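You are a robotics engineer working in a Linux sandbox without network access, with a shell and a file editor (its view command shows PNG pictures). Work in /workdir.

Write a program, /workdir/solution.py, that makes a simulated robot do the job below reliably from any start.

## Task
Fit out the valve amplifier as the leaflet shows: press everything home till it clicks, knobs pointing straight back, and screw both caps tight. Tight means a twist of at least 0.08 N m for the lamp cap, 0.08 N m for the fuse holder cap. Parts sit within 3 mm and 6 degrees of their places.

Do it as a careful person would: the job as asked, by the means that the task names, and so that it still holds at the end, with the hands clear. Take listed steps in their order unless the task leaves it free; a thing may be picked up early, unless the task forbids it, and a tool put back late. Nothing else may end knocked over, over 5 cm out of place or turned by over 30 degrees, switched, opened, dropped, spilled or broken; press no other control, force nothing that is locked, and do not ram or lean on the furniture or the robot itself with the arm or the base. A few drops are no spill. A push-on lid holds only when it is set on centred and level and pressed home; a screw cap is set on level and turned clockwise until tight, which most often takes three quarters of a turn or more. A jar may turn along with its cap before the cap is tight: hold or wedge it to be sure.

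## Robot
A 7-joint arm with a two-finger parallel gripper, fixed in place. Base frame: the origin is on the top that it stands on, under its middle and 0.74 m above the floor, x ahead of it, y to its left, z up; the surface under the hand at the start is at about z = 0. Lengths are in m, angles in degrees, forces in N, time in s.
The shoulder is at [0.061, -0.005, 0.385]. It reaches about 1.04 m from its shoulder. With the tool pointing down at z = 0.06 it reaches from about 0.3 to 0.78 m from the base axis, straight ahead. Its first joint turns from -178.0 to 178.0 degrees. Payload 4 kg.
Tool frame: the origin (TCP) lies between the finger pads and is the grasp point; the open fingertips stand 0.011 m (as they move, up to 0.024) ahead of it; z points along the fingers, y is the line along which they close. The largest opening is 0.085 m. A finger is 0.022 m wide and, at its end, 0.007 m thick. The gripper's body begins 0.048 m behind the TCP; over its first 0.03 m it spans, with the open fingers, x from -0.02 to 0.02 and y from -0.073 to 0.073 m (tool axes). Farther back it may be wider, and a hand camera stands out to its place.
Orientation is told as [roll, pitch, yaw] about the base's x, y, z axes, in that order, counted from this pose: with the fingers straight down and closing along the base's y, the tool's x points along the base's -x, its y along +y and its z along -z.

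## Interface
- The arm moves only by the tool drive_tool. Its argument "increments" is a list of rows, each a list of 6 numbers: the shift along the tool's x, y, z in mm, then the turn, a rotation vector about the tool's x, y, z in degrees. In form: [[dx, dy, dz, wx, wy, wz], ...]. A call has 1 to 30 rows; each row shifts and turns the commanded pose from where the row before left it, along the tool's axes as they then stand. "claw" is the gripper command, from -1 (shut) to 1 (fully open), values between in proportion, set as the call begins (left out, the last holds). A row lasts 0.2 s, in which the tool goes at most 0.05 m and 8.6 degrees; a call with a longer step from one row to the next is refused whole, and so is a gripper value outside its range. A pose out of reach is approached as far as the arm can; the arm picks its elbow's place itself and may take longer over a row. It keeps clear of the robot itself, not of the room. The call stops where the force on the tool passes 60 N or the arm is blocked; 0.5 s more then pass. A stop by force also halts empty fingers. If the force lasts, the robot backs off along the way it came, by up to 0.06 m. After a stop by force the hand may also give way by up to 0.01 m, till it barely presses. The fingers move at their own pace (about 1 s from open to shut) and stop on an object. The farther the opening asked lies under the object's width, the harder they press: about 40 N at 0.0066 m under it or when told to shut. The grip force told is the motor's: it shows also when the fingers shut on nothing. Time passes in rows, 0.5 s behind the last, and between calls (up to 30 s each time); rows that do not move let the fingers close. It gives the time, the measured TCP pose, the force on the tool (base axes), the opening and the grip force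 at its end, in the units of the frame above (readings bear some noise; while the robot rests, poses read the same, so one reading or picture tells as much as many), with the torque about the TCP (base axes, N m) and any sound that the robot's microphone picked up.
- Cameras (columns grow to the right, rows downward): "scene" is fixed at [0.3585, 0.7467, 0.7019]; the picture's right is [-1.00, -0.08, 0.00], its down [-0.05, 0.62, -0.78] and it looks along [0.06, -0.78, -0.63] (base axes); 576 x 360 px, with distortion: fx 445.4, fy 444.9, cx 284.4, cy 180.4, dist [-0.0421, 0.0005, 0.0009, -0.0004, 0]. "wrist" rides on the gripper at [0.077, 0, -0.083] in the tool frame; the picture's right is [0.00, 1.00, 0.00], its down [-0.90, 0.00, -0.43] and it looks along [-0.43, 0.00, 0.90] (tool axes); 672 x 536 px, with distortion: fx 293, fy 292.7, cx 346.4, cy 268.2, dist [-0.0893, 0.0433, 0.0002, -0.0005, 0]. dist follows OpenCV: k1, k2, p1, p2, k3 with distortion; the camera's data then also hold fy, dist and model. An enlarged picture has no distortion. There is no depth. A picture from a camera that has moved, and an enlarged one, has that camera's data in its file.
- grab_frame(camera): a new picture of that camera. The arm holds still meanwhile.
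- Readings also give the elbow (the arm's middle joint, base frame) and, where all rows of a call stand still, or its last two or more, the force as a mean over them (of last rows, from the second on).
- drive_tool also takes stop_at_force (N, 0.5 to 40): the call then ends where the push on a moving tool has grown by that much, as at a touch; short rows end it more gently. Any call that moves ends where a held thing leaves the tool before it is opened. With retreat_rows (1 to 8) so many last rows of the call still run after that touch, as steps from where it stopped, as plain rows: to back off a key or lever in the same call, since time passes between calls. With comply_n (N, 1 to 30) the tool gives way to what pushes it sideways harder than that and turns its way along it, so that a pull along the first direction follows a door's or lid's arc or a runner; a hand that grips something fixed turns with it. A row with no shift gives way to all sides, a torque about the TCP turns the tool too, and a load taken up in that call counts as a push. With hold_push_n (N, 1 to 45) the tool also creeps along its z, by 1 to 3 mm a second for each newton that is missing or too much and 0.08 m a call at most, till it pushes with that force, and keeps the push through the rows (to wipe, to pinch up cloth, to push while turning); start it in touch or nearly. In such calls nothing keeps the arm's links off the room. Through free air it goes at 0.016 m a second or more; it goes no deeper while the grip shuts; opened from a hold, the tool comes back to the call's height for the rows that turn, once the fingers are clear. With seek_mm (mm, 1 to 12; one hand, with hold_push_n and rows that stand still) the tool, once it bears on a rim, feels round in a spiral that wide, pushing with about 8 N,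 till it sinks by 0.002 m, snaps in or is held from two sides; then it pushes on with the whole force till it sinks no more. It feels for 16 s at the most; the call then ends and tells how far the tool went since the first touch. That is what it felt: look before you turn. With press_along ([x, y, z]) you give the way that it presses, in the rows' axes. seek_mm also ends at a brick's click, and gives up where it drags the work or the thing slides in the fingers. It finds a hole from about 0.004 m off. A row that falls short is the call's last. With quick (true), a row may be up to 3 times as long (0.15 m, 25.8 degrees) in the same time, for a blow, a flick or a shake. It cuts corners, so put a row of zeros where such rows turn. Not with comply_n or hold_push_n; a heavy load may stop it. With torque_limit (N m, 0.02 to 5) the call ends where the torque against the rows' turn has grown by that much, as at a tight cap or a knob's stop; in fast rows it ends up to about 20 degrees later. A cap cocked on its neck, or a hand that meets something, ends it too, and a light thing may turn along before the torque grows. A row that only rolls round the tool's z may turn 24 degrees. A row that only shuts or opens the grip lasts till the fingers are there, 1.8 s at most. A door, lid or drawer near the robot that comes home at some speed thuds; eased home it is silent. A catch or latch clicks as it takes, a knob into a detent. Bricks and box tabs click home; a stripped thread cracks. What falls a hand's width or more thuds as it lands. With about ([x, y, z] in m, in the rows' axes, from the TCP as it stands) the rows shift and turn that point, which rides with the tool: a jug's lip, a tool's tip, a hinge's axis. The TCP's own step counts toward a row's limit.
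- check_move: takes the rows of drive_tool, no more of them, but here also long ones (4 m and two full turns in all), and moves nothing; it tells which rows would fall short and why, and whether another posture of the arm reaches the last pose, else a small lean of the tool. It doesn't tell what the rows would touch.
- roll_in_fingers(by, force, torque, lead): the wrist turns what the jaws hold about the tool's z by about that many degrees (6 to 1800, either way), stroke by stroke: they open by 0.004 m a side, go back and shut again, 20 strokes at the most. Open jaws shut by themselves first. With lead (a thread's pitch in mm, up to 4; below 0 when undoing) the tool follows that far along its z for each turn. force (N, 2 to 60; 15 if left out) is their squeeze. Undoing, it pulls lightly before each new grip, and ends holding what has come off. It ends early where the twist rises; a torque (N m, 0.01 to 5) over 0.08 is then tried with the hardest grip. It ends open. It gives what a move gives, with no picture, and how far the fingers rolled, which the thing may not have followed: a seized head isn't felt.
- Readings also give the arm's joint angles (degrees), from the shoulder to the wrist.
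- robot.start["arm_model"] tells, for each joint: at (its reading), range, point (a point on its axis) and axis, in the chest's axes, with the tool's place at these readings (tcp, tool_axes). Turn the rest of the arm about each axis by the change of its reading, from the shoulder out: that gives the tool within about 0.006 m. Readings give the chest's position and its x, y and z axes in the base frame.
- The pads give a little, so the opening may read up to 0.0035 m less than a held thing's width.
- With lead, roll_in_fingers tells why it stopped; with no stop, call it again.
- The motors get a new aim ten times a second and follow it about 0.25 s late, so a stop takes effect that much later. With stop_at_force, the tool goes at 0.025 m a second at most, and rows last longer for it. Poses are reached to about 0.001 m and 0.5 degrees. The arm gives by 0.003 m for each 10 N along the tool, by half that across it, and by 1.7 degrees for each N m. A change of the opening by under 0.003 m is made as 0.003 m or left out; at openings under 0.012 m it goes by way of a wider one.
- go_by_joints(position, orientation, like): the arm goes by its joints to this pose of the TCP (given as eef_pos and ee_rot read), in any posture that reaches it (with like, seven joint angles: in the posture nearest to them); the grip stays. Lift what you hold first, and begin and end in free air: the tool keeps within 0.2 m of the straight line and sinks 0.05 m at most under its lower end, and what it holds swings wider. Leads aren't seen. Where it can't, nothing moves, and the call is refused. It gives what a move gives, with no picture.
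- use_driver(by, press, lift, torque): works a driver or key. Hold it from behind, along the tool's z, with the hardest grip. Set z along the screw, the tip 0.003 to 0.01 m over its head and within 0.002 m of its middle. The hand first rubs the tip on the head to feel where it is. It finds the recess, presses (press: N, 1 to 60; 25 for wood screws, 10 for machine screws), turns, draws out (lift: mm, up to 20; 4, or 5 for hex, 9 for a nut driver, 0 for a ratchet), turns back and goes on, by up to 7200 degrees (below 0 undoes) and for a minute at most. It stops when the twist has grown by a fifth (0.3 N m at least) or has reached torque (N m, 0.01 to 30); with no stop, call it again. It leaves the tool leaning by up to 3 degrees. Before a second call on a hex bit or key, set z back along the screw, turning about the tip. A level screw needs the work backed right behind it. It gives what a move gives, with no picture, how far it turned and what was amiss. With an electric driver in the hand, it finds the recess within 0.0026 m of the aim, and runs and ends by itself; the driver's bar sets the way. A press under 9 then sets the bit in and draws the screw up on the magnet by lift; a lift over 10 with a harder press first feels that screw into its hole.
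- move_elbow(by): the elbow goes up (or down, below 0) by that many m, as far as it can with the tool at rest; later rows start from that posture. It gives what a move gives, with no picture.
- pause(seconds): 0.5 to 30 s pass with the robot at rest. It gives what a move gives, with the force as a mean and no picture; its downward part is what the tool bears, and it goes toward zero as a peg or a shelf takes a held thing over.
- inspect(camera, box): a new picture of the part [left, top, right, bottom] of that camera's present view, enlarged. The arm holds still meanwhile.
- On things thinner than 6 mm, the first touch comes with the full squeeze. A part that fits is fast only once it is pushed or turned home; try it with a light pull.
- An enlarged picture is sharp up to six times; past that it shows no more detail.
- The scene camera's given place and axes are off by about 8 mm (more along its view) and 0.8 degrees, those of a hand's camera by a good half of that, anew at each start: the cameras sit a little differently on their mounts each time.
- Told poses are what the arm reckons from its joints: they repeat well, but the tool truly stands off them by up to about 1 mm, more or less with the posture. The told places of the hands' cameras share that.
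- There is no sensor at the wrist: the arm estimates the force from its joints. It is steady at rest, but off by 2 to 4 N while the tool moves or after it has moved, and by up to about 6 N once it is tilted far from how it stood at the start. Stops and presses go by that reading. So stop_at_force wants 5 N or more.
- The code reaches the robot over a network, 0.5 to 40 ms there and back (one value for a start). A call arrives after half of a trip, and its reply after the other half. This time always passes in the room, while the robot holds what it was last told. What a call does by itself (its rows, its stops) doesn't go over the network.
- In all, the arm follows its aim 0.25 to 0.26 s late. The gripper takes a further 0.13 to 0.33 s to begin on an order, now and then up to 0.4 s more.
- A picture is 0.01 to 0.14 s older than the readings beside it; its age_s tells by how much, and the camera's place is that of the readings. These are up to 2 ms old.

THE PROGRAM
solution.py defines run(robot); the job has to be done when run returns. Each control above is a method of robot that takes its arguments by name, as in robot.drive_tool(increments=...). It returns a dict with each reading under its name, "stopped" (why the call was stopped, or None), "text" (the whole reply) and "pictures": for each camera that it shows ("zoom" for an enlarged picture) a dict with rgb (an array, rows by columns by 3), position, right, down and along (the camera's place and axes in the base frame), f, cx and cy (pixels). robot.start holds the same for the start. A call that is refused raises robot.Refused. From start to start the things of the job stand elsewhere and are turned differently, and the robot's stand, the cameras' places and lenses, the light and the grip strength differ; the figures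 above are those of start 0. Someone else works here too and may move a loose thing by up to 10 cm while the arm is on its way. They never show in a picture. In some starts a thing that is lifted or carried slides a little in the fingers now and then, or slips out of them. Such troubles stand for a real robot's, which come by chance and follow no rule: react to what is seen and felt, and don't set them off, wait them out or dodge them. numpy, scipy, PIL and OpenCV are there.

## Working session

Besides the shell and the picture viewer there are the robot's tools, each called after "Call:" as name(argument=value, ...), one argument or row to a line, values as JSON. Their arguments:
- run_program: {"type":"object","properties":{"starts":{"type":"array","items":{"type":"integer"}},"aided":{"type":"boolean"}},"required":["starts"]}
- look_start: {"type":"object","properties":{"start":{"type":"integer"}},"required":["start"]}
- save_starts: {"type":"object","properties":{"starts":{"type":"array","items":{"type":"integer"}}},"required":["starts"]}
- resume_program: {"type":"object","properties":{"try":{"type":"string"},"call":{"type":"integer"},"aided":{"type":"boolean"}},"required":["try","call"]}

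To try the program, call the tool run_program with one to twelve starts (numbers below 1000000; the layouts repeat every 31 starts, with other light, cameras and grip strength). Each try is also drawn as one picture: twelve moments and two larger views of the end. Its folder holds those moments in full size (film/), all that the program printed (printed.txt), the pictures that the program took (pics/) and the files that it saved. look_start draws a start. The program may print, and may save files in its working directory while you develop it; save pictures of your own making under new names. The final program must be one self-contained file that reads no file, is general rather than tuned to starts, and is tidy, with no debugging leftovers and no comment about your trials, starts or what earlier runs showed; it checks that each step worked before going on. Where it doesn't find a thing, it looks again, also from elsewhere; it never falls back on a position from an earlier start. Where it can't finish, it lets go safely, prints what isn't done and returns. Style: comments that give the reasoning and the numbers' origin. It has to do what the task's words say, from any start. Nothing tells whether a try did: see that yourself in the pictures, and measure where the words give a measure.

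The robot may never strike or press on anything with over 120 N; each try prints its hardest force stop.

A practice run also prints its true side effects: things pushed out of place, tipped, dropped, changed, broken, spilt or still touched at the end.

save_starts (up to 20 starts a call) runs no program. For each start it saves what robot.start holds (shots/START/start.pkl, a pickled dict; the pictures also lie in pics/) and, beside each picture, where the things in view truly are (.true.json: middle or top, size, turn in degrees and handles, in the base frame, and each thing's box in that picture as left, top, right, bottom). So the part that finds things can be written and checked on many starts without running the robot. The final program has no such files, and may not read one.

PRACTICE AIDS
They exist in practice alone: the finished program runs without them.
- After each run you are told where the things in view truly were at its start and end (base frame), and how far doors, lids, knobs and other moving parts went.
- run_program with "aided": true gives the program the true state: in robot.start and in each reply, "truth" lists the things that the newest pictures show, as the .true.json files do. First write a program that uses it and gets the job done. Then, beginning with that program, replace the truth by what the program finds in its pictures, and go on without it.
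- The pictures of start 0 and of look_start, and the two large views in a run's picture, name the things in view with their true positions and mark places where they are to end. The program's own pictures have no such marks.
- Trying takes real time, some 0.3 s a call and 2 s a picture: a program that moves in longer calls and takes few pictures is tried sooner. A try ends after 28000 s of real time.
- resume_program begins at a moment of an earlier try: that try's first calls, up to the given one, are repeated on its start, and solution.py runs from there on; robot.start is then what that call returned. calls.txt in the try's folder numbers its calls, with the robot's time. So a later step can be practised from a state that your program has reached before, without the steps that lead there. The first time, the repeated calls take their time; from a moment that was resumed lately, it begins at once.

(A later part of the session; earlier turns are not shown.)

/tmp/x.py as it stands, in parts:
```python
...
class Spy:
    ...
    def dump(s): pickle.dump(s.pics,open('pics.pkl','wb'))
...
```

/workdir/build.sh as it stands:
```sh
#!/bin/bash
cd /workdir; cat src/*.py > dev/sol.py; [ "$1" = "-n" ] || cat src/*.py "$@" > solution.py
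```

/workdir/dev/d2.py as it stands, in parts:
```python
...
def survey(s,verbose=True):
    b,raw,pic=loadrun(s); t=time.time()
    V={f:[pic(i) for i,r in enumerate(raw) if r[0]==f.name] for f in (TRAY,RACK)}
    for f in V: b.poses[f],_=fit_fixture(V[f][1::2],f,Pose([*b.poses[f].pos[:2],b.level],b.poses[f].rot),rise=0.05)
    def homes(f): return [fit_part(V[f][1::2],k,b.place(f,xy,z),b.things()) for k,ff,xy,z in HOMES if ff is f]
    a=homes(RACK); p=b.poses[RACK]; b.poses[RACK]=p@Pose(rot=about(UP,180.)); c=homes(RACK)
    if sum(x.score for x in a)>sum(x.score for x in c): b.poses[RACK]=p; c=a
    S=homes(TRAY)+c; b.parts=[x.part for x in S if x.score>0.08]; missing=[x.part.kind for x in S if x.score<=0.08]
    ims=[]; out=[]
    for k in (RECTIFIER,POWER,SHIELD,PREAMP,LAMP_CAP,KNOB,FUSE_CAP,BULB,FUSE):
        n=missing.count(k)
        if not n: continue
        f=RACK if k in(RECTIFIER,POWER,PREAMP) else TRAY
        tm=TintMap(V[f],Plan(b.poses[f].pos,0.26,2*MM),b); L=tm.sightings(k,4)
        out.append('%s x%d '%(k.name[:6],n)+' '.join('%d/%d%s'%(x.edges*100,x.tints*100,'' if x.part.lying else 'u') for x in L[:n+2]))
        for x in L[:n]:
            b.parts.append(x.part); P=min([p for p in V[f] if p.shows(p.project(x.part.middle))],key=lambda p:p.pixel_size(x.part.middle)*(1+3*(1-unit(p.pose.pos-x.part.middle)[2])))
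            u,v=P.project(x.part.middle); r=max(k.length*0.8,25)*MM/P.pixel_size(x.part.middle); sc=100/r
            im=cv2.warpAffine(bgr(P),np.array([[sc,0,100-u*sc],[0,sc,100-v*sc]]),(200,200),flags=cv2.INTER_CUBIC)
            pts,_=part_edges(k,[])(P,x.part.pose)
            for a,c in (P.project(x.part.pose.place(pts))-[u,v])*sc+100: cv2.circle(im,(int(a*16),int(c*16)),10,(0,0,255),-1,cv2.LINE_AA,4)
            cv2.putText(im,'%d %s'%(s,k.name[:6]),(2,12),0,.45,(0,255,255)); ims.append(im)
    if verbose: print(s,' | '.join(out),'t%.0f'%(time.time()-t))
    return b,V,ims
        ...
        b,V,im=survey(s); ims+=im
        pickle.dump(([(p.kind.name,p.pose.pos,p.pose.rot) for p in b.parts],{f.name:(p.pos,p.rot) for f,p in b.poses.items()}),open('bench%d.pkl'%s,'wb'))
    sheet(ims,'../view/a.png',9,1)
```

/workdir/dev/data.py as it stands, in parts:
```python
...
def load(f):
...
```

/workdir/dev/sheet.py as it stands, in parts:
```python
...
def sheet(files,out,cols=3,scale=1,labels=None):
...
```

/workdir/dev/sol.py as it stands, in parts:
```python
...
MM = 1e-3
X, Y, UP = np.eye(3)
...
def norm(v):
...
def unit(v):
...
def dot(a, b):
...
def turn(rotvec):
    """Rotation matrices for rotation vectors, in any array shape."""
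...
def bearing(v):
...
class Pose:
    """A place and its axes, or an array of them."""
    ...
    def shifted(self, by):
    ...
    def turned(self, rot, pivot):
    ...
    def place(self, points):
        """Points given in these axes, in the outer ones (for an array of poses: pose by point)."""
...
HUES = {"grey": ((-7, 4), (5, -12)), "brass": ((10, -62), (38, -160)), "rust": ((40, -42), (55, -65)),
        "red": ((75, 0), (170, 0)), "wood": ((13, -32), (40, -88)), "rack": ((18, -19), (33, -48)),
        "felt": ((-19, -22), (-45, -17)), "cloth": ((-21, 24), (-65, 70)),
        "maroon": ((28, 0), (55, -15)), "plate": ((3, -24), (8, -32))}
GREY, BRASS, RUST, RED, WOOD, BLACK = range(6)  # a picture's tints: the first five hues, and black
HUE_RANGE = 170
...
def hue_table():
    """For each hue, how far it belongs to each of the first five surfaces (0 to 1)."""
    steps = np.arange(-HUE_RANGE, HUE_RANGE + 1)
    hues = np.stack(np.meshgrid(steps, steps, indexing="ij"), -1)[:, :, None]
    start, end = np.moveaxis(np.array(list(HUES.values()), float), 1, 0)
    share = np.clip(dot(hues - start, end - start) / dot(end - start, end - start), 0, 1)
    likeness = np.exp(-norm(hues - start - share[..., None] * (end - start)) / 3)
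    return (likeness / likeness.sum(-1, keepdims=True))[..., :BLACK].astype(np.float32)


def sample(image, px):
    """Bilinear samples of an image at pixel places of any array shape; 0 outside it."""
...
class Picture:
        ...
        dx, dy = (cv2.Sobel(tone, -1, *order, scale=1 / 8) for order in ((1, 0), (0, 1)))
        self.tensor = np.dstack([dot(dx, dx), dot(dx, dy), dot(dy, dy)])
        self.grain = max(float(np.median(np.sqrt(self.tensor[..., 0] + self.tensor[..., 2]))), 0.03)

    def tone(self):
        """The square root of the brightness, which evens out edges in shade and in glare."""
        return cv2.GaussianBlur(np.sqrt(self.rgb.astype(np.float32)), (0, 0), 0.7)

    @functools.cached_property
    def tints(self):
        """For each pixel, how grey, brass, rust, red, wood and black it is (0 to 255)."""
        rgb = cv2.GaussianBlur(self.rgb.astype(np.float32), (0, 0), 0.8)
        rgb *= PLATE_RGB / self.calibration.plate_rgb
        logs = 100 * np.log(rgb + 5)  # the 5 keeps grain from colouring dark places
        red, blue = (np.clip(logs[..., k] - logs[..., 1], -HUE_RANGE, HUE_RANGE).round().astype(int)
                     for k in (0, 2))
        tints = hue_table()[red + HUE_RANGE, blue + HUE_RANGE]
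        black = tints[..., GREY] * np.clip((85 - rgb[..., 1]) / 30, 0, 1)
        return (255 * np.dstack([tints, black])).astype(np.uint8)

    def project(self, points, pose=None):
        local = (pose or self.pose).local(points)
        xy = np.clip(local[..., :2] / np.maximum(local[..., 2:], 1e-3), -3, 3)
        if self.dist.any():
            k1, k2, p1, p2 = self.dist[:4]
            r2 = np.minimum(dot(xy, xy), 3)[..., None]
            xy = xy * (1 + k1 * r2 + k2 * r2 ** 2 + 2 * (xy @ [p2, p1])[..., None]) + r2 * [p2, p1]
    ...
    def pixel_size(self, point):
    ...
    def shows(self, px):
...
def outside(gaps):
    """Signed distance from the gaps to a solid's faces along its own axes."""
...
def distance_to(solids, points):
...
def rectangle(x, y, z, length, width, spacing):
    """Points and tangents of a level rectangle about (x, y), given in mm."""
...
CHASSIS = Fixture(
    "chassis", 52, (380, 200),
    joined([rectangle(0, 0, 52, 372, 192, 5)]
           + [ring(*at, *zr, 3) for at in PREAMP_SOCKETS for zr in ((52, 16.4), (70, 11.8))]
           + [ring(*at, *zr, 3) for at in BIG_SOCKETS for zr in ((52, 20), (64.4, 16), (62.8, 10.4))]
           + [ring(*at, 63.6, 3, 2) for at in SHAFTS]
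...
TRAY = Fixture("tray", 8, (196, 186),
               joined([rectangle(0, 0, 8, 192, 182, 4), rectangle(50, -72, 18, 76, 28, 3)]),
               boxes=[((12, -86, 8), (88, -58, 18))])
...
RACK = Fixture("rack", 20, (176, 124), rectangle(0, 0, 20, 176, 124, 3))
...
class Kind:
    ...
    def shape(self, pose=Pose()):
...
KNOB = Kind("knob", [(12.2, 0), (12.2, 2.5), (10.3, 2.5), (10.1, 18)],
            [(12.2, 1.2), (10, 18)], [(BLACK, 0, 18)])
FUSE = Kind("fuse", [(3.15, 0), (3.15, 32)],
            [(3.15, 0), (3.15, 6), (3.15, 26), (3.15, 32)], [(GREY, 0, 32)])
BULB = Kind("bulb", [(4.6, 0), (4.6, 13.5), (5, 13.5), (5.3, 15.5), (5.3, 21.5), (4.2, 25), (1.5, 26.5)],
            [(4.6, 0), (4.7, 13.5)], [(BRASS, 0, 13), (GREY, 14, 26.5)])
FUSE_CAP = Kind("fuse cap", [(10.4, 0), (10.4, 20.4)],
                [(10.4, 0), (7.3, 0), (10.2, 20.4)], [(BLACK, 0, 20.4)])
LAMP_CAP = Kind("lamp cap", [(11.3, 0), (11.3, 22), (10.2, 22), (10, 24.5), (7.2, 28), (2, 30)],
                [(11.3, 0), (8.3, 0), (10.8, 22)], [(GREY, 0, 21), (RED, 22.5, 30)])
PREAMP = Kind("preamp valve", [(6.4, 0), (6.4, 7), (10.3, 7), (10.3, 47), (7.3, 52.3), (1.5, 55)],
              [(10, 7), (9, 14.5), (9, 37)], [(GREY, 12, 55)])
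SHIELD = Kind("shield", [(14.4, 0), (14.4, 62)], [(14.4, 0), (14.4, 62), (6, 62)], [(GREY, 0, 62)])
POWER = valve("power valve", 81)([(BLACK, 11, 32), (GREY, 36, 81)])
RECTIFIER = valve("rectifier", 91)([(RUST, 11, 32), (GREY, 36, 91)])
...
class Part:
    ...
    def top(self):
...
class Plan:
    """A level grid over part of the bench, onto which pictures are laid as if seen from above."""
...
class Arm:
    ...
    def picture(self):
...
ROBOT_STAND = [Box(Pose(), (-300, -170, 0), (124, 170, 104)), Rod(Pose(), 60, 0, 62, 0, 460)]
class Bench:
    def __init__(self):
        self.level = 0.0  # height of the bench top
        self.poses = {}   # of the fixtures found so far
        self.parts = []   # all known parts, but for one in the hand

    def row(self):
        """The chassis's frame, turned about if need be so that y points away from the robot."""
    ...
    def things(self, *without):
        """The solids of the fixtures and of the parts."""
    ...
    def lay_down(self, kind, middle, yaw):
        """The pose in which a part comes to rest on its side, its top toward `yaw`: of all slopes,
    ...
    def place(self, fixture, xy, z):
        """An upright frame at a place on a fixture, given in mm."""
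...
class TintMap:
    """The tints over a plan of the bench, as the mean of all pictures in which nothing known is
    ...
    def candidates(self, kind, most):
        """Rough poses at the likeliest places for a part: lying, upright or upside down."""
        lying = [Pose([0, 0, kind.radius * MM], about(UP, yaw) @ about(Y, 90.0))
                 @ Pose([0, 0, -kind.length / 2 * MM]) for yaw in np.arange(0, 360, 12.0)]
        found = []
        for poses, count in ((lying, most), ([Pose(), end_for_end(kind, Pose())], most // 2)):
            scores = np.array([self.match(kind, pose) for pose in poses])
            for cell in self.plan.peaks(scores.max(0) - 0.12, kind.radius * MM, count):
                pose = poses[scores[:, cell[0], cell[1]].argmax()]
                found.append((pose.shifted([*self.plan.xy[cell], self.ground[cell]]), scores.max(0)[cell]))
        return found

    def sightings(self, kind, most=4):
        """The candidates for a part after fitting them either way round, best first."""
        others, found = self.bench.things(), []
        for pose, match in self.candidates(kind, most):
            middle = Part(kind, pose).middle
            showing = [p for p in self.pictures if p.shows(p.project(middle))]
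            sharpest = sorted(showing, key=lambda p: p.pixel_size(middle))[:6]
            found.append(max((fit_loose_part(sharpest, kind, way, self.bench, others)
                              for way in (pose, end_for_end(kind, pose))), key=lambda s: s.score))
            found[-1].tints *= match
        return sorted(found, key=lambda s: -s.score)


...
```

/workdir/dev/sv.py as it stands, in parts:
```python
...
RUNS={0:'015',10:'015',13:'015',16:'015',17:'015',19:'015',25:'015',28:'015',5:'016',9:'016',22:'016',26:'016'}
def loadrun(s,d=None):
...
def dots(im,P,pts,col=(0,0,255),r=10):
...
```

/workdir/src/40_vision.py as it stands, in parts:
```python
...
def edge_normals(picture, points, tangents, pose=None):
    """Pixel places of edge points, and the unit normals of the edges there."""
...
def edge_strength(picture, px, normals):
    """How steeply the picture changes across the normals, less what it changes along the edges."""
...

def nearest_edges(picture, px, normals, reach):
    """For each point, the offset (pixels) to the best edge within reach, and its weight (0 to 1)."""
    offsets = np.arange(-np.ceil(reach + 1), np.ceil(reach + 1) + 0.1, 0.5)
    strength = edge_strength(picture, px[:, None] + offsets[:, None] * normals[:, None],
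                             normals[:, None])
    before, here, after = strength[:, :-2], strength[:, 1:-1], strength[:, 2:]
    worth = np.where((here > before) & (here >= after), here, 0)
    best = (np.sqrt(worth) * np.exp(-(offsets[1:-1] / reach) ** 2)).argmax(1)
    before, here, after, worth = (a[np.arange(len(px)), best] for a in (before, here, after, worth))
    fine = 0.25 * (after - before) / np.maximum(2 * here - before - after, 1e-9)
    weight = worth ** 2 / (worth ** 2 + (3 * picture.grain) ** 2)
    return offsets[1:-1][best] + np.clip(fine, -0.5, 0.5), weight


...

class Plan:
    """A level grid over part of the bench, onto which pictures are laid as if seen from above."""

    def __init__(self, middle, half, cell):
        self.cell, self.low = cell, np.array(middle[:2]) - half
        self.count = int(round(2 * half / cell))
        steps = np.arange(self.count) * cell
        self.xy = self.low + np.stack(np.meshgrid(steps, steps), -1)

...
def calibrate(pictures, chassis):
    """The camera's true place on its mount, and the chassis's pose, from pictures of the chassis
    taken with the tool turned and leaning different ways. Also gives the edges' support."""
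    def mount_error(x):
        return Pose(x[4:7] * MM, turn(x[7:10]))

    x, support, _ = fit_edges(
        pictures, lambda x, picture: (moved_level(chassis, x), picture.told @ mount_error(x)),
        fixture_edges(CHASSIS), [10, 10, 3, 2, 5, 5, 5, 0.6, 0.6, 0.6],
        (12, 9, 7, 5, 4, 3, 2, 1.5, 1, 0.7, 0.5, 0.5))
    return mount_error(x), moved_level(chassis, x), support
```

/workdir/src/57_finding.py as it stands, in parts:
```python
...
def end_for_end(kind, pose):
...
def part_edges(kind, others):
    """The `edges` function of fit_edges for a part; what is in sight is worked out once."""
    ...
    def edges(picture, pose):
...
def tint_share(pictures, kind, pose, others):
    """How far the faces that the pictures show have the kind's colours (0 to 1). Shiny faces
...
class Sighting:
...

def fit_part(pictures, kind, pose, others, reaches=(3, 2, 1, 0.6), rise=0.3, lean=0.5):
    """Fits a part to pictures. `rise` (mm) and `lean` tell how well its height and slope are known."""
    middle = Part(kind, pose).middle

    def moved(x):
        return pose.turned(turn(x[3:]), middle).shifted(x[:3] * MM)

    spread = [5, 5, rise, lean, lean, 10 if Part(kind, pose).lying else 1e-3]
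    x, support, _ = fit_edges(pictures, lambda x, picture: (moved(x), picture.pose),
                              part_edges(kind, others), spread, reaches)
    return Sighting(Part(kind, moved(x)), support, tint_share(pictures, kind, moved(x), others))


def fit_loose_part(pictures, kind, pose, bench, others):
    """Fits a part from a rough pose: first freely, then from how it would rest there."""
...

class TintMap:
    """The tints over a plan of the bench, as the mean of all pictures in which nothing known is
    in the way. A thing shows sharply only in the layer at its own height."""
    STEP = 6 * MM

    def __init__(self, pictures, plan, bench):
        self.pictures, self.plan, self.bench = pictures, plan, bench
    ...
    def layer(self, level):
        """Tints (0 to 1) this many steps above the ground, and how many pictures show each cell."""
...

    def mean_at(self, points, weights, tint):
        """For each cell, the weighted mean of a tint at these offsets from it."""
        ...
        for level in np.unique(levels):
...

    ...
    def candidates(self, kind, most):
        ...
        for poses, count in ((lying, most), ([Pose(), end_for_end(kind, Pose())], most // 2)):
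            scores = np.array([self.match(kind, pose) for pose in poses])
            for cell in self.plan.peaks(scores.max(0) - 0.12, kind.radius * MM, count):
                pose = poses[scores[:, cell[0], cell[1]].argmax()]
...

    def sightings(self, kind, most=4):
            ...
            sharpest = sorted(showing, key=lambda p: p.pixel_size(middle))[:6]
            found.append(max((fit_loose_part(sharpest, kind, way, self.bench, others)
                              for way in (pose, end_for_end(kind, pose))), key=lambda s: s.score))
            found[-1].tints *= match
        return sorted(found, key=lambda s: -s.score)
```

View /workdir/view/a.png

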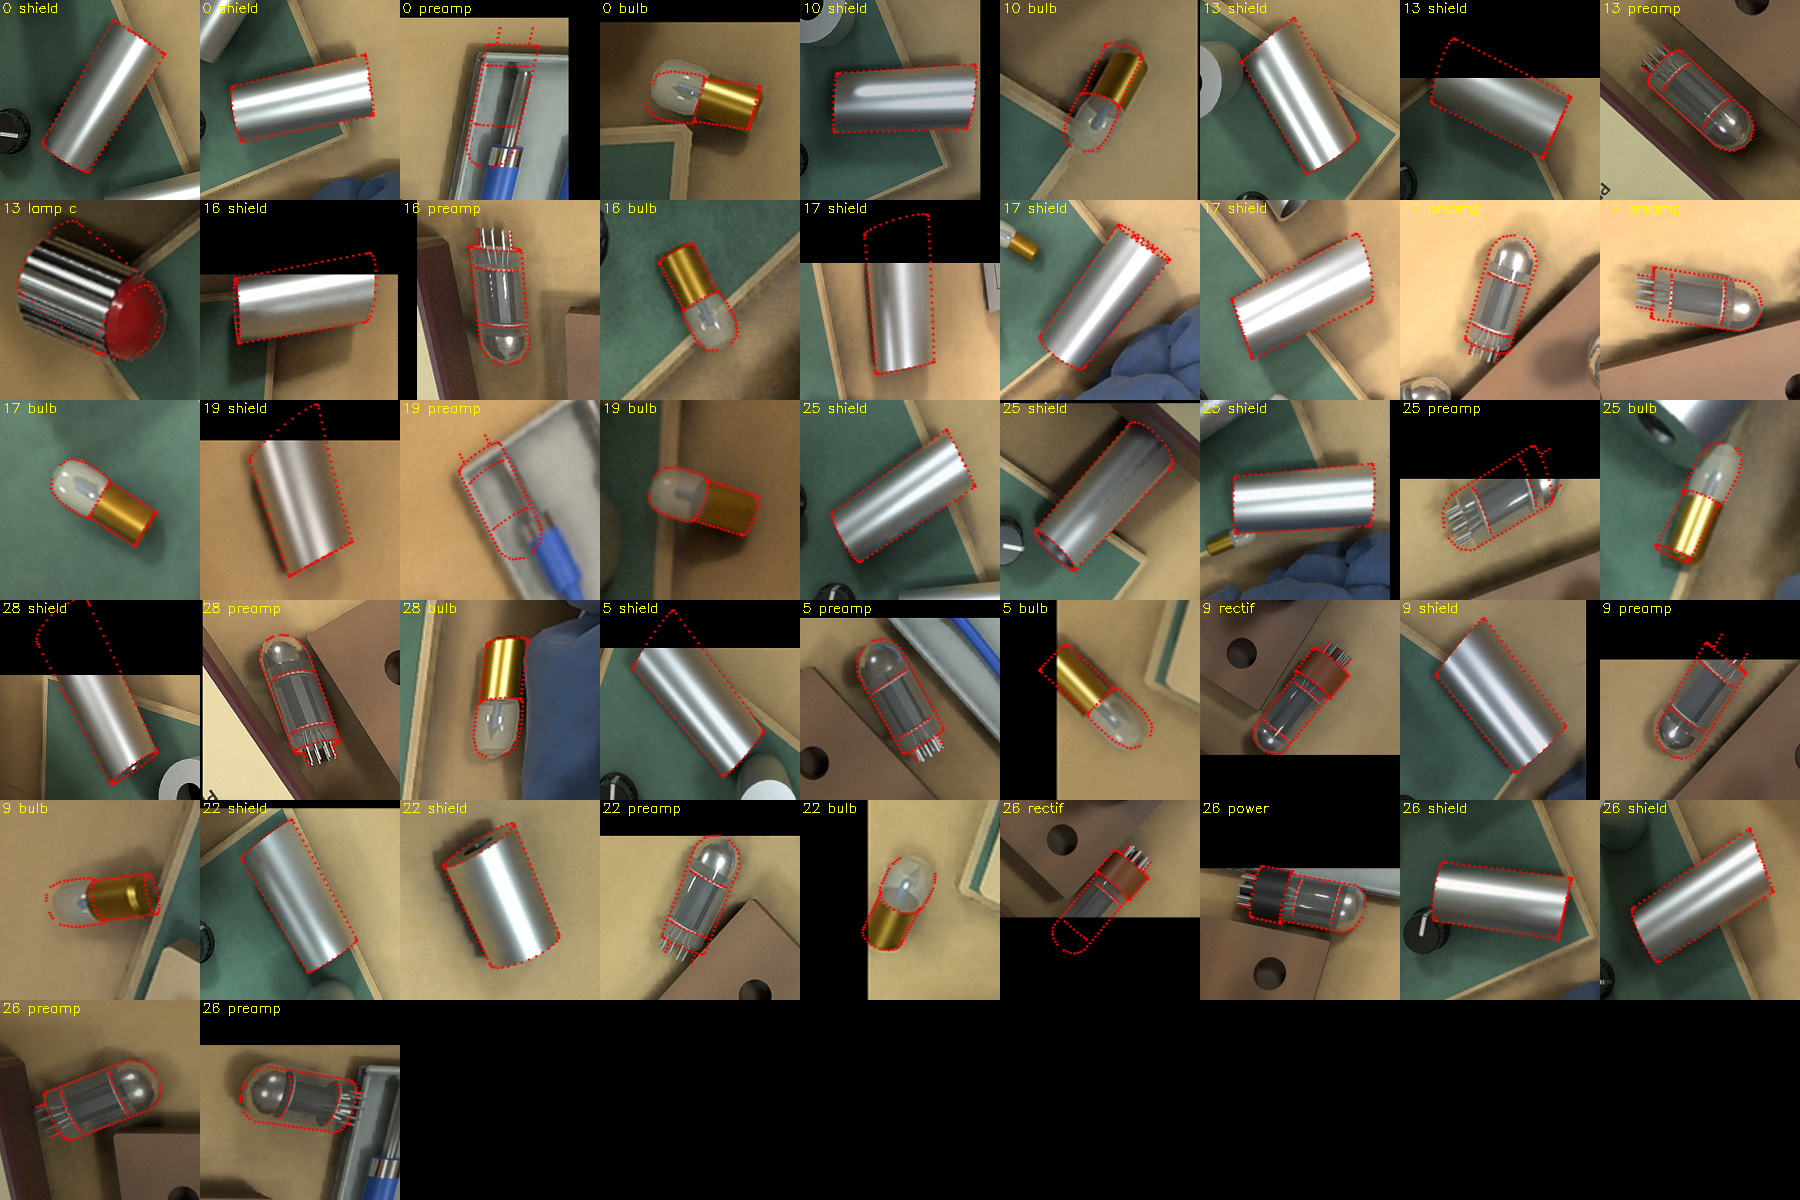

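```bash
cd /workdir && python3 - <<'EOF'
s=open('src/40_vision.py').read()
a=s.index('def nearest_edges('); b=s.index('class Plan:')
s=s[:a]+'''class EdgeScan:
    """The edges that a picture shows within `reach` (mm) of a model's, along their normals."""

    def __init__(self, picture, state, x, edges, spread, reach):
        pose, camera = state(x, picture)
        points, tangents = edges(picture, pose)
        px, normals = edge_normals(picture, pose.place(points), tangents @ pose.rot.T, camera)
        seen = picture.shows(px)
        self.count = seen.sum()
        if self.count < 4:
            return
        points, px, normals = points[seen], px[seen], normals[seen]
        self.per_mm = MM / np.median(picture.pixel_size(pose.place(points)))
        self.reach = max(reach * self.per_mm, 1.5)
        offsets = np.arange(-np.ceil(self.reach + 1), np.ceil(self.reach + 1) + 0.1, 0.5)
        strength = edge_strength(picture, px[:, None] + offsets[:, None] * normals[:, None],
                                 normals[:, None])
        before, here, after = strength[:, :-2], strength[:, 1:-1], strength[:, 2:]
        self.peaks = np.where((here > before) & (here >= after), here, 0)
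        self.offsets = offsets[1:-1] + np.clip(
            0.25 * (after - before) / np.maximum(2 * here - before - after, 1e-9), -0.5, 0.5)
        self.weights = self.peaks ** 2 / (self.peaks ** 2 + (3 * picture.grain) ** 2)
        # Pixels that each point moves along its normal when a parameter changes by its spread.
        nudged = [state(x + step, picture) for step in np.diag(spread * 1e-3)]
        self.slopes = 1e3 * np.transpose([dot(picture.project(p.place(points), c) - px, normals)
                                          for p, c in nudged])

    def nearest(self):
        """For each point, the offset (pixels) of the best edge near it, and its weight (0 to 1)."""
        best = (np.sqrt(self.peaks) * np.exp(-(self.offsets / self.reach) ** 2)).argmax(1)
        return self.offsets[np.arange(self.count), best], self.weights[np.arange(self.count), best]

    def agreement(self, steps, within):
        """For each step of the parameters, the weight of the points that land near an edge."""
        width = max(within * self.per_mm, 0.8) * 2
        columns = np.arange(self.weights.shape[1])
        near = (self.weights[::2, None] * np.exp(-((columns - columns[:, None]) / width) ** 2)).max(2)
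        index = np.clip(np.round(2 * self.slopes[::2] @ steps.T + columns.mean()), 0, columns[-1])
        return np.take_along_axis(near, index.astype(int), 1).sum(0)


def best_step(scans, size):
    """The step (in spreads) that lays most points on edges, by random trials that close in on the
    best ones. Unlike least squares it is not caught by streaks and flutes near the true edges."""
    random, steps = np.random.default_rng(0), np.zeros((1, size))
    for scatter, within in ((1, 0.9), (0.35, 0.6), (0.15, 0.4), (0.07, 0.3)):
        steps = np.resize(steps, (1500, size)) + scatter * random.normal(size=(1500, size))
        score = sum(scan.agreement(steps, within) for scan in scans)
        steps = steps[np.argsort(-score * np.exp(-0.01 * dot(steps, steps)))[:30]]
    return steps[0]


def fit_edges(pictures, state, edges, spread, reaches, search=False):
    """Fits a model's edges to pictures, by weighted least squares with ever smaller reach.

    state(x, picture) gives the model's pose and the camera's for parameters x, which start at
    0 and are expected to stay within `spread`. edges(picture, pose) gives the points and
    tangents in sight, in the model's frame. `reaches` are the distances in mm that an edge may
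    be off, round by round; with `search` the first round tries the whole spread.
    Returns x and the share of points that lie on an edge.
    """
    spread = np.asarray(spread, float)
    x, support = np.zeros(len(spread)), 0.0
    for number, reach in enumerate(reaches):
        scans = [EdgeScan(picture, state, x, edges, spread, reach) for picture in pictures]
        scans = [scan for scan in scans if scan.count >= 4]
        if not scans:
            return x, 0.0
        if search and number == 0:
            x = spread * best_step(scans, len(x))
            continue
        rows, gaps, weights, hits = [], [], [], []
        for scan in scans:
            offsets, weight = scan.nearest()
            # Neighbouring points share their errors, so each counts as good to 2/3 of the reach.
            rows.append(scan.slopes / (scan.reach / 1.5))
            gaps.append(offsets / (scan.reach / 1.5))
            weights.append(weight)
            hits.append(weight * (np.abs(offsets) < max(0.4 * scan.per_mm, 1.0)))
        rows, gaps, weights = np.vstack(rows), np.concatenate(gaps), np.concatenate(weights)
        step = np.zeros(len(x))
        for _ in range(4):
            trusted = rows.T * (weights / (1 + (2 * (gaps - rows @ step)) ** 2))
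            step = np.linalg.solve(trusted @ rows + np.eye(len(x)), trusted @ gaps - x / spread)
        x, support = x + step * spread, float(np.concatenate(hits).mean())
    return x, support


'''+s[b:]
s=s.replace("x, support, _ = fit_edges(","x, support = fit_edges(").replace("[10, 10, 3, 2, 5, 5, 5, 0.6, 0.6, 0.6]","[10, 10, 0.1, 2, 5, 5, 5, 0.6, 0.6, 0.6]")
s=s.replace('''        near = (self.weights[::2, None] * np.exp(-((columns - columns[:, None]) / width) ** 2)).max(2)
        index = np.clip(np.round(2 * self.slopes[::2] @ steps.T + columns.mean()), 0, columns[-1])
        return np.take_along_axis(near, index.astype(int), 1).sum(0)
''','''        near = np.minimum(self.weights[::2] @ np.exp(-((columns - columns[:, None]) / width) ** 2), 1)
        index = np.clip(2 * self.slopes[::2] @ steps.T + columns.mean() + 0.5, 0, columns[-1])
        return np.take_along_axis(near, index.astype(int), 1).sum(0)
''')
open('src/40_vision.py','w').write(s)
s=open('src/57_finding.py').read()
a=s.index('def fit_part('); b=s.index('class TintMap')
s=s[:a]+'''def fit_part(pictures, kind, pose, others, shift=2.0, rise=0.3, lean=0.5, swing=5.0):
    """Fits a part to pictures, from a pose whose place is known to about `shift` and `rise` (mm)
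    and whose slope and yaw are known to about `lean` and `swing`."""
    part = Part(kind, pose)
    across = unit(np.cross(UP, pose.axis)) if part.lying else X
    axes = np.array([across * lean, UP * swing if part.lying else Y * lean])

    def moved(x):
        return pose.turned(turn(x[3:] @ axes), part.middle).shifted(x[:3] * MM)

    x, support = fit_edges(pictures, lambda x, picture: (moved(x), picture.pose), part_edges(kind, others),
                           [shift, shift, rise, 1, 1], (3 * shift, 1, 0.6, 0.6), search=True)
    return Sighting(Part(kind, moved(x)), support, tint_share(pictures, kind, moved(x), others))


def fit_either_way(pictures, kind, pose, bench, others):
    """Fits a part from a rough pose, with either end as its top."""
    fits = []
    for way in (pose, end_for_end(kind, pose)):
        rough = fit_part(pictures, kind, way, [], shift=2.5, rise=1, lean=3, swing=8).part
        if rough.lying:
            way = bench.lay_down(kind, rough.middle, bearing(rough.pose.axis))
            fits.append(fit_part(pictures, kind, way, others, shift=1, rise=0.7, lean=3, swing=3))
        else:
            fits.append(fit_part(pictures, kind, way, others))
    return max(fits, key=lambda fit: fit.score)


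'''+s[b:]
s=s.replace('''            found.append(max((fit_loose_part(sharpest, kind, way, self.bench, others)
                              for way in (pose, end_for_end(kind, pose))), key=lambda s: s.score))
''','''            found.append(fit_either_way(sharpest, kind, pose, self.bench, others))
''')
s=s.replace('''    def mean_at(self''','''    @functools.cached_property
    def clutter(self):
        """Cells of the bare bench that something broader than any part covers."""
        tints, views = self.layer(1)
        foreign = (tints[..., WOOD] < 0.3) & (views > 0) & (self.ground < self.bench.level + MM)
        size = int(0.04 / self.plan.cell)
        broad = cv2.morphologyEx(foreign.astype(np.uint8), cv2.MORPH_OPEN,
                                 cv2.getStructuringElement(cv2.MORPH_ELLIPSE, (size, size)))
        return foreign & (cv2.dilate(broad, np.ones((size // 3,) * 2)) > 0)

    def mean_at(self''')
s=s.replace("for pose in poses])\n","for pose in poses]) * (1 - 0.5 * self.clutter)\n")
open('src/57_finding.py','w').write(s)
EOF
./build.sh -n; cd dev; python3 d2.py 0 10 13 16 17 19 25 28 5 9 22 26
```

```text
0 shield x2 66/77 62/80 48/40 21/43 | preamp x1 51/74 23/54 26/39 | bulb x1 51/53 24/21u 14/23u t8
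10 shield x1 67/77 56/43 31/36u | bulb x1 41/38 31/23u 22/19u t5
13 shield x2 68/70 65/70 50/51 13/35 | preamp x1 73/86 10/46u 22/21 | lamp c x1 46/55 34/31u 10/23u t7
16 shield x1 51/55 49/41 18/35u | preamp x1 50/81 26/54 14/38 | bulb x1 44/53 34/19u 11/17u t7
17 shield x3 64/77 67/72 61/70 20/43u 17/19 | preamp x2 48/69 49/66 12/57 6/57u | bulb x1 58/57 32/33u 20/20u t7
19 shield x1 60/64 12/30u 8/38 | preamp x1 39/58 22/58 9/58 | bulb x1 59/38 19/33u 7/13u t7
25 shield x3 68/76 66/77 67/73 20/40 13/38u | preamp x1 35/68 21/58 17/33 | bulb x1 51/41 36/31u 23/28u t8
28 shield x1 64/62 51/42 32/39u | preamp x1 66/85 34/47 15/40 | bulb x1 56/45 56/26 18/20u t7
5 shield x1 59/69 50/22 15/33u | preamp x1 59/80 30/60 23/56 | bulb x1 46/35 34/41u 14/21u t7
9 rectif x1 69/52 8/21u 9/13u | shield x1 66/69 19/26 14/32u | preamp x1 54/71 27/58 30/48u | bulb x1 46/25 25/20u 18/13u t10
22 shield x2 53/74 79/45 17/43u 33/14 | preamp x1 53/71 12/39 12/35 | bulb x1 58/27 41/32u 16/21u t7
26 rectif x1 60/47 12/6 8/5u | power  x1 15/19u 14/20 12/16 | shield x2 67/81 65/78 35/41 17/24 | preamp x2 47/78 45/67 33/62 24/65 t12
```

View /workdir/view/a.png

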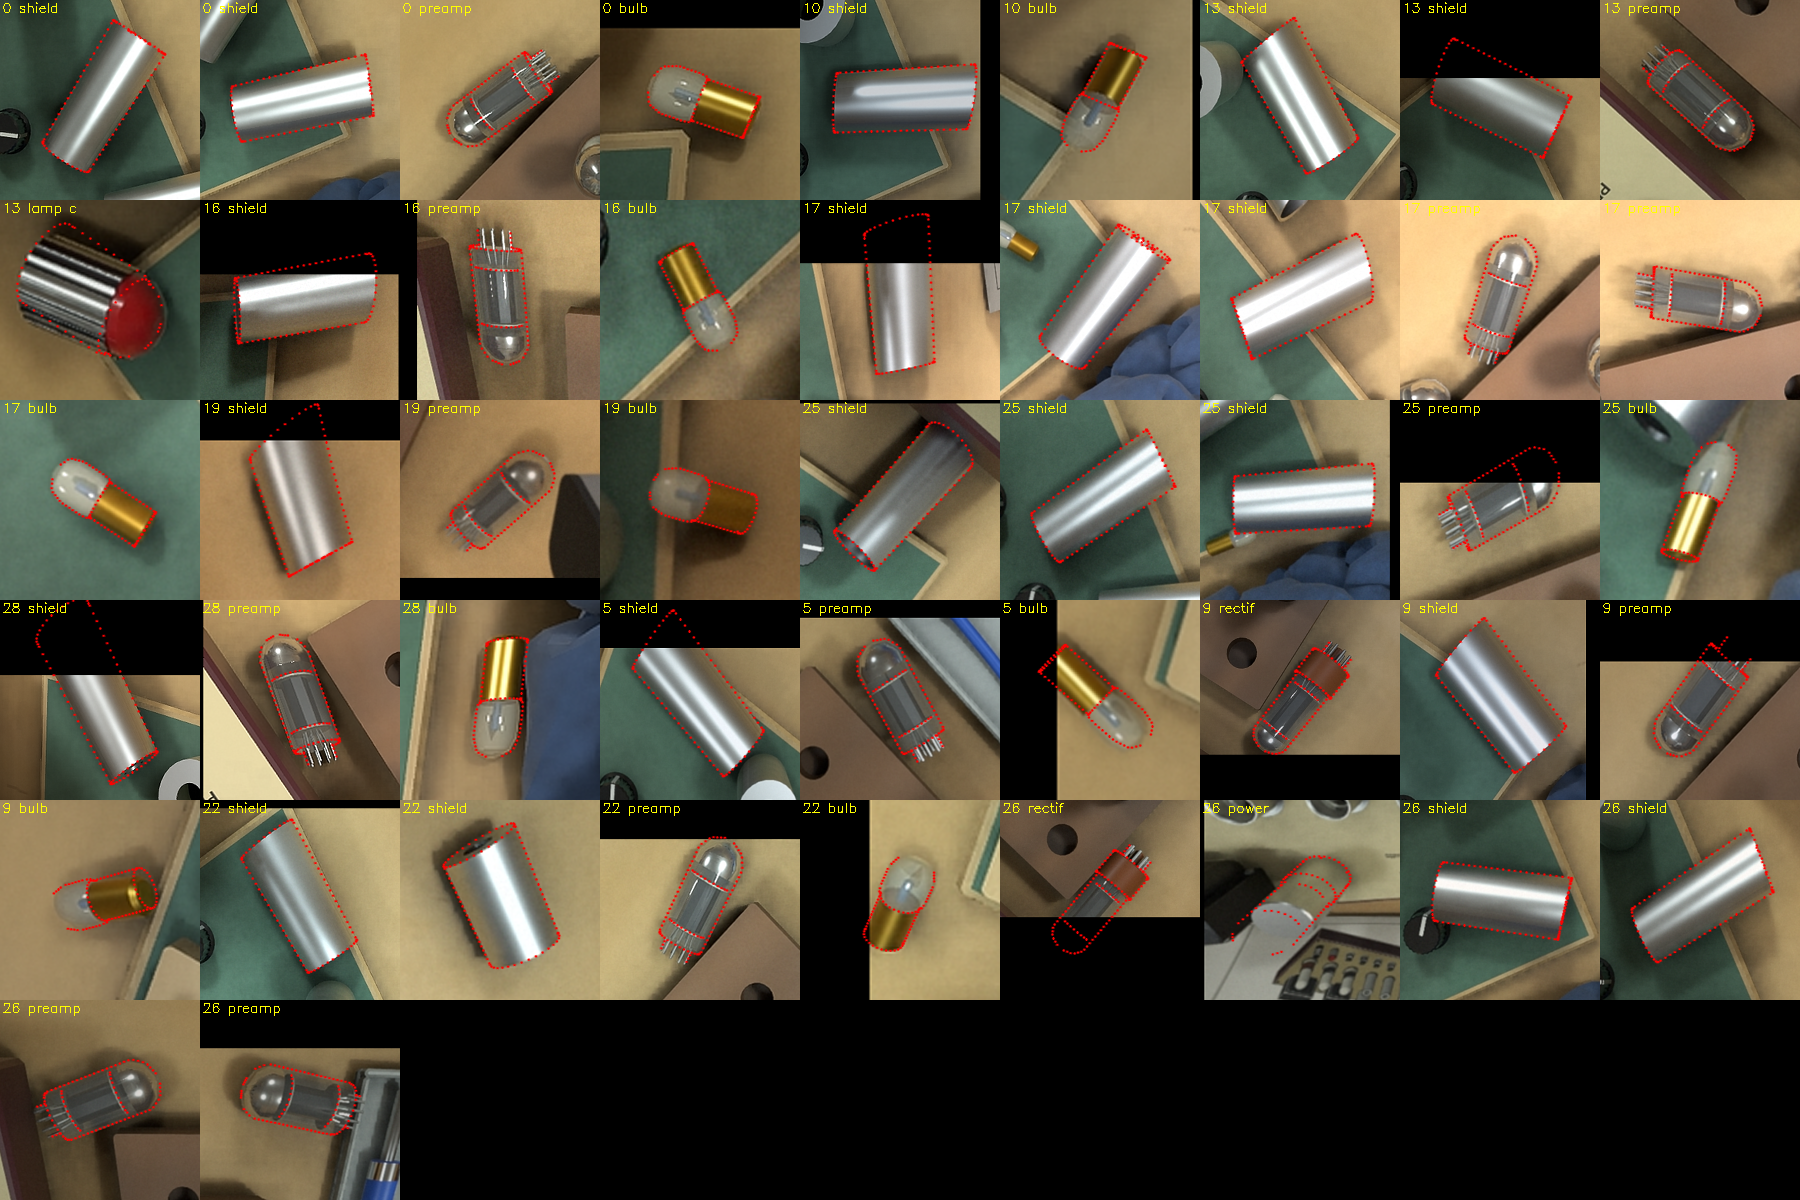

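```bash
cd /workdir
python3 - <<'EOF'
s=open('src/25_pictures.py').read()
s=s.replace('''    return (likeness / likeness.sum(-1, keepdims=True))[..., :BLACK].astype(np.float32)''','''    likeness /= likeness.sum(-1, keepdims=True)
    return np.dstack([likeness[..., :WOOD], likeness[..., WOOD:WOOD + 2].sum(-1)]).astype(np.float32)''')
s=s.replace('"wood": ((13, -32), (40, -88)), "rack"','"bench": ((13, -32), (40, -88)), "rack"')
s=s.replace("# a picture's tints: the first five hues, and black","# a picture's tints; wood is bench or rack").replace("how far it belongs to each of the first five surfaces (0 to 1)","how far it is grey, brass, rust, red and wood (0 to 1)")
open('src/25_pictures.py','w').write(s)
s=open('src/57_finding.py').read()
a=s.index('    @functools.cached_property\n    def clutter'); b=s.index('    def mean_at(')
s=s[:a]+'''    def foreign(self, level, breadth):
        """Cells of the bare bench where all pictures show something unknown, at least so broad.
        Deep shade on wood looks like rust."""
        tints, views = self.layer(level)
        cells = ((tints[..., WOOD] + tints[..., RUST] < 0.2) & (views > 1)
                 & (self.ground < self.bench.level + MM))
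        disc = cv2.getStructuringElement(cv2.MORPH_ELLIPSE, (int(breadth / self.plan.cell) | 1,) * 2)
        return cv2.morphologyEx(cells.astype(np.uint8), cv2.MORPH_OPEN, disc)

    def bare(self):
        """Places at which the bench itself is seen."""
        wood = self.layer(0)[0][..., WOOD] > 0.6
        return self.plan.xy[wood & (self.ground < self.bench.level + MM)]

'''+s[b:]
s=s.replace('''        found = []
        for poses, count in''','''        found, cluttered = [], cv2.dilate(self.foreign(1, 0.04), np.ones((7, 7)))
        for poses, count in''')
s=s.replace("(1 - 0.5 * self.clutter)","(1 - 0.5 * cluttered)").replace("scores.max(0) - 0.12","scores.max(0) - 0.05").replace("def sightings(self, kind, most=4)","def sightings(self, kind, most=5)")
s+='''class Clutter:
    """A solid for whatever else lies about (the cloth, the cable case): the space that looks
    foreign from all sides, in three layers. None of it was seen to be taller than 45 mm."""
    LAYERS = ((1, 12 * MM), (3, 26 * MM), (5, 45 * MM))  # TintMap level, and top

    def __init__(self, tint_map):
        self.plan, self.level, cells, layers = tint_map.plan, tint_map.bench.level, 1, []
        for level, _ in self.LAYERS:
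            cells = cells * tint_map.foreign(level, 9 * MM)
            layers.append(cv2.distanceTransform(1 - cells, cv2.DIST_L2, 5)
                          - cv2.distanceTransform(cells, cv2.DIST_L2, 5))
        self.aside = np.minimum(np.dstack(layers) * np.float32(self.plan.cell), 0.3)

    def distance(self, points):
        index = self.plan.index(points)
        inside = np.clip(index, 0, self.plan.count - 1)
        beyond = norm(index - inside)[..., None] * self.plan.cell
        aside = np.maximum(sample(self.aside, inside), np.where(beyond > 0, beyond, -1))
        above = points[..., 2:] - self.level - [top for _, top in self.LAYERS]
        return outside(np.stack([aside, above], -1)).min(-1)


'''
open('src/57_finding.py','w').write(s)
s=open('src/55_bench.py').read()
s=s.replace('''        self.parts = []   # all known parts, but for one in the hand
''','''        self.parts = []   # all known parts, but for one in the hand
        self.clutter = []
''')
open('src/55_bench.py','w').write(s)
s=open('dev/d2.py').read()
s=s.replace("    if verbose:","    b.clutter=[Clutter(TintMap(V[f],Plan(b.poses[f].pos,0.26,2*MM),b)) for f in V]\n    if verbose:").replace("tm.sightings(k,4)","tm.sightings(k)")
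s=s.replace("pickle.dump(([(p.kind.name,p.pose.pos,p.pose.rot) for p in b.parts],{f.name:(p.pos,p.rot) for f,p in b.poses.items()}),","pickle.dump(([(p.kind.name,p.pose.pos,p.pose.rot) for p in b.parts],{f.name:(p.pos,p.rot) for f,p in b.poses.items()},b.clutter,b.level),")
open('dev/d2.py','w').write(s)
EOF
./build.sh -n; cd dev; python3 d2.py 0 10 13 16 17 19 25 28 5 9 22 26 | tail -1
cat > bn.py <<'EOF'
from sv import *
KINDS={k.name:k for k in (KNOB,FUSE,BULB,FUSE_CAP,LAMP_CAP,PREAMP,SHIELD,POWER,RECTIFIER)}
def loadbench(s):
    parts,poses,cl,lv=pickle.load(open('bench%d.pkl'%s,'rb')); b=Bench(); b.level=lv; b.clutter=cl
    b.poses={f:Pose(*poses[f.name]) for f in (CHASSIS,TRAY,RACK)}; b.parts=[Part(KINDS[n],Pose(p,r)) for n,p,r in parts]; return b
def topview(b,res=0.002):
    x,y=np.meshgrid(np.arange(0.8,-0.1,-res),np.arange(0.8,-0.65,-res),indexing='ij'); im=np.zeros(x.shape+(3,),np.uint8)
    for z,v in ((6,70),(19,130),(35,200)):
        p=np.dstack([x,y,0*x+b.level+z*MM]); im[distance_to(b.clutter,p)<0]=(v,0,0)
    for z,v in ((4,50),(13,110),(30,160),(60,255)):
        p=np.dstack([x,y,0*x+b.level+z*MM]); im[distance_to(b.things()+ROBOT_STAND,p)<0]=(0,v,v)
    return im
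if __name__=='__main__': sheet([topview(loadbench(s)) for s in RUNS],'../view/a.png',4,0.65,list(RUNS))
EOF
python3 bn.py
```

```text
26 rectif x1 60/47 12/6 8/5u | power  x1 24/20 15/19u 11/13 | shield x2 67/81 65/78 21/43 22/40 | preamp x2 47/78 45/67 42/64 36/52u t13
```

View /workdir/view/a.png

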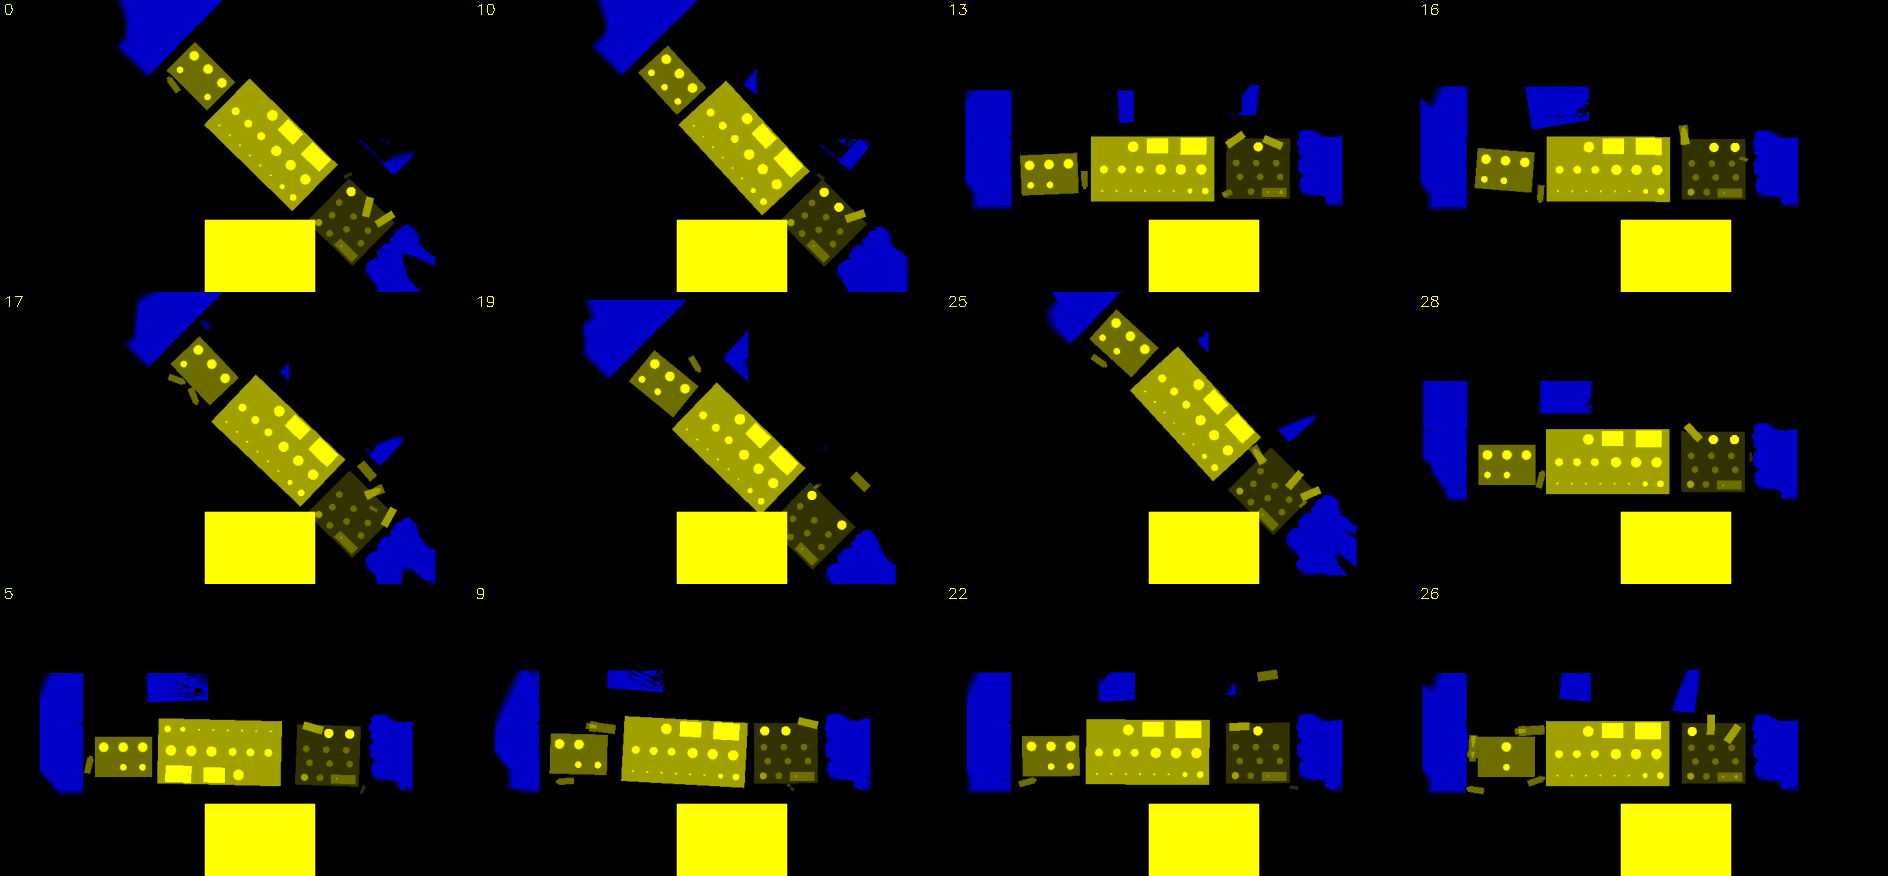

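```bash
cd /workdir/dev; python3 -c "
from bn import *
ims=[];lab=[]
for s,ids in ((19,(15,17,19,21)),(25,(15,17,19,21))):
    b,raw,pic=loadrun(s); bb=loadbench(s)
    print(s,[(p.kind.name,(p.pose.pos*1e3).round()) for p in bb.parts if p.pose.pos[0]<0.15 and p.pose.pos[1]>-0.24])
    for i in ids:
        P=pic(i); im=(255*(bgr(P)/255.)**0.6).astype(np.uint8)
        for z,c in((100,(0,0,255)),(80,(0,255,0))):
            pts,_=rectangle(-90,0,z,420,330,6); dots(im,P,pts,c,12)
        ims.append(im); lab.append('%d %d'%(s,i))
sheet(ims,'../view/a.png',4,0.72,lab)
"
```

```text
19 [('knob', array([ 142., -208.,    7.])), ('knob', array([ 103., -186.,    6.])), ('knob', array([  59., -230.,    7.])), ('fuse', array([  10., -215.,    7.])), ('lamp cap', array([  81., -145.,    7.])), ('fuse cap', array([  47., -179.,    7.]))]
25 [('knob', array([ 123., -239.,    8.])), ('fuse', array([ 117., -179.,    8.]))]
```

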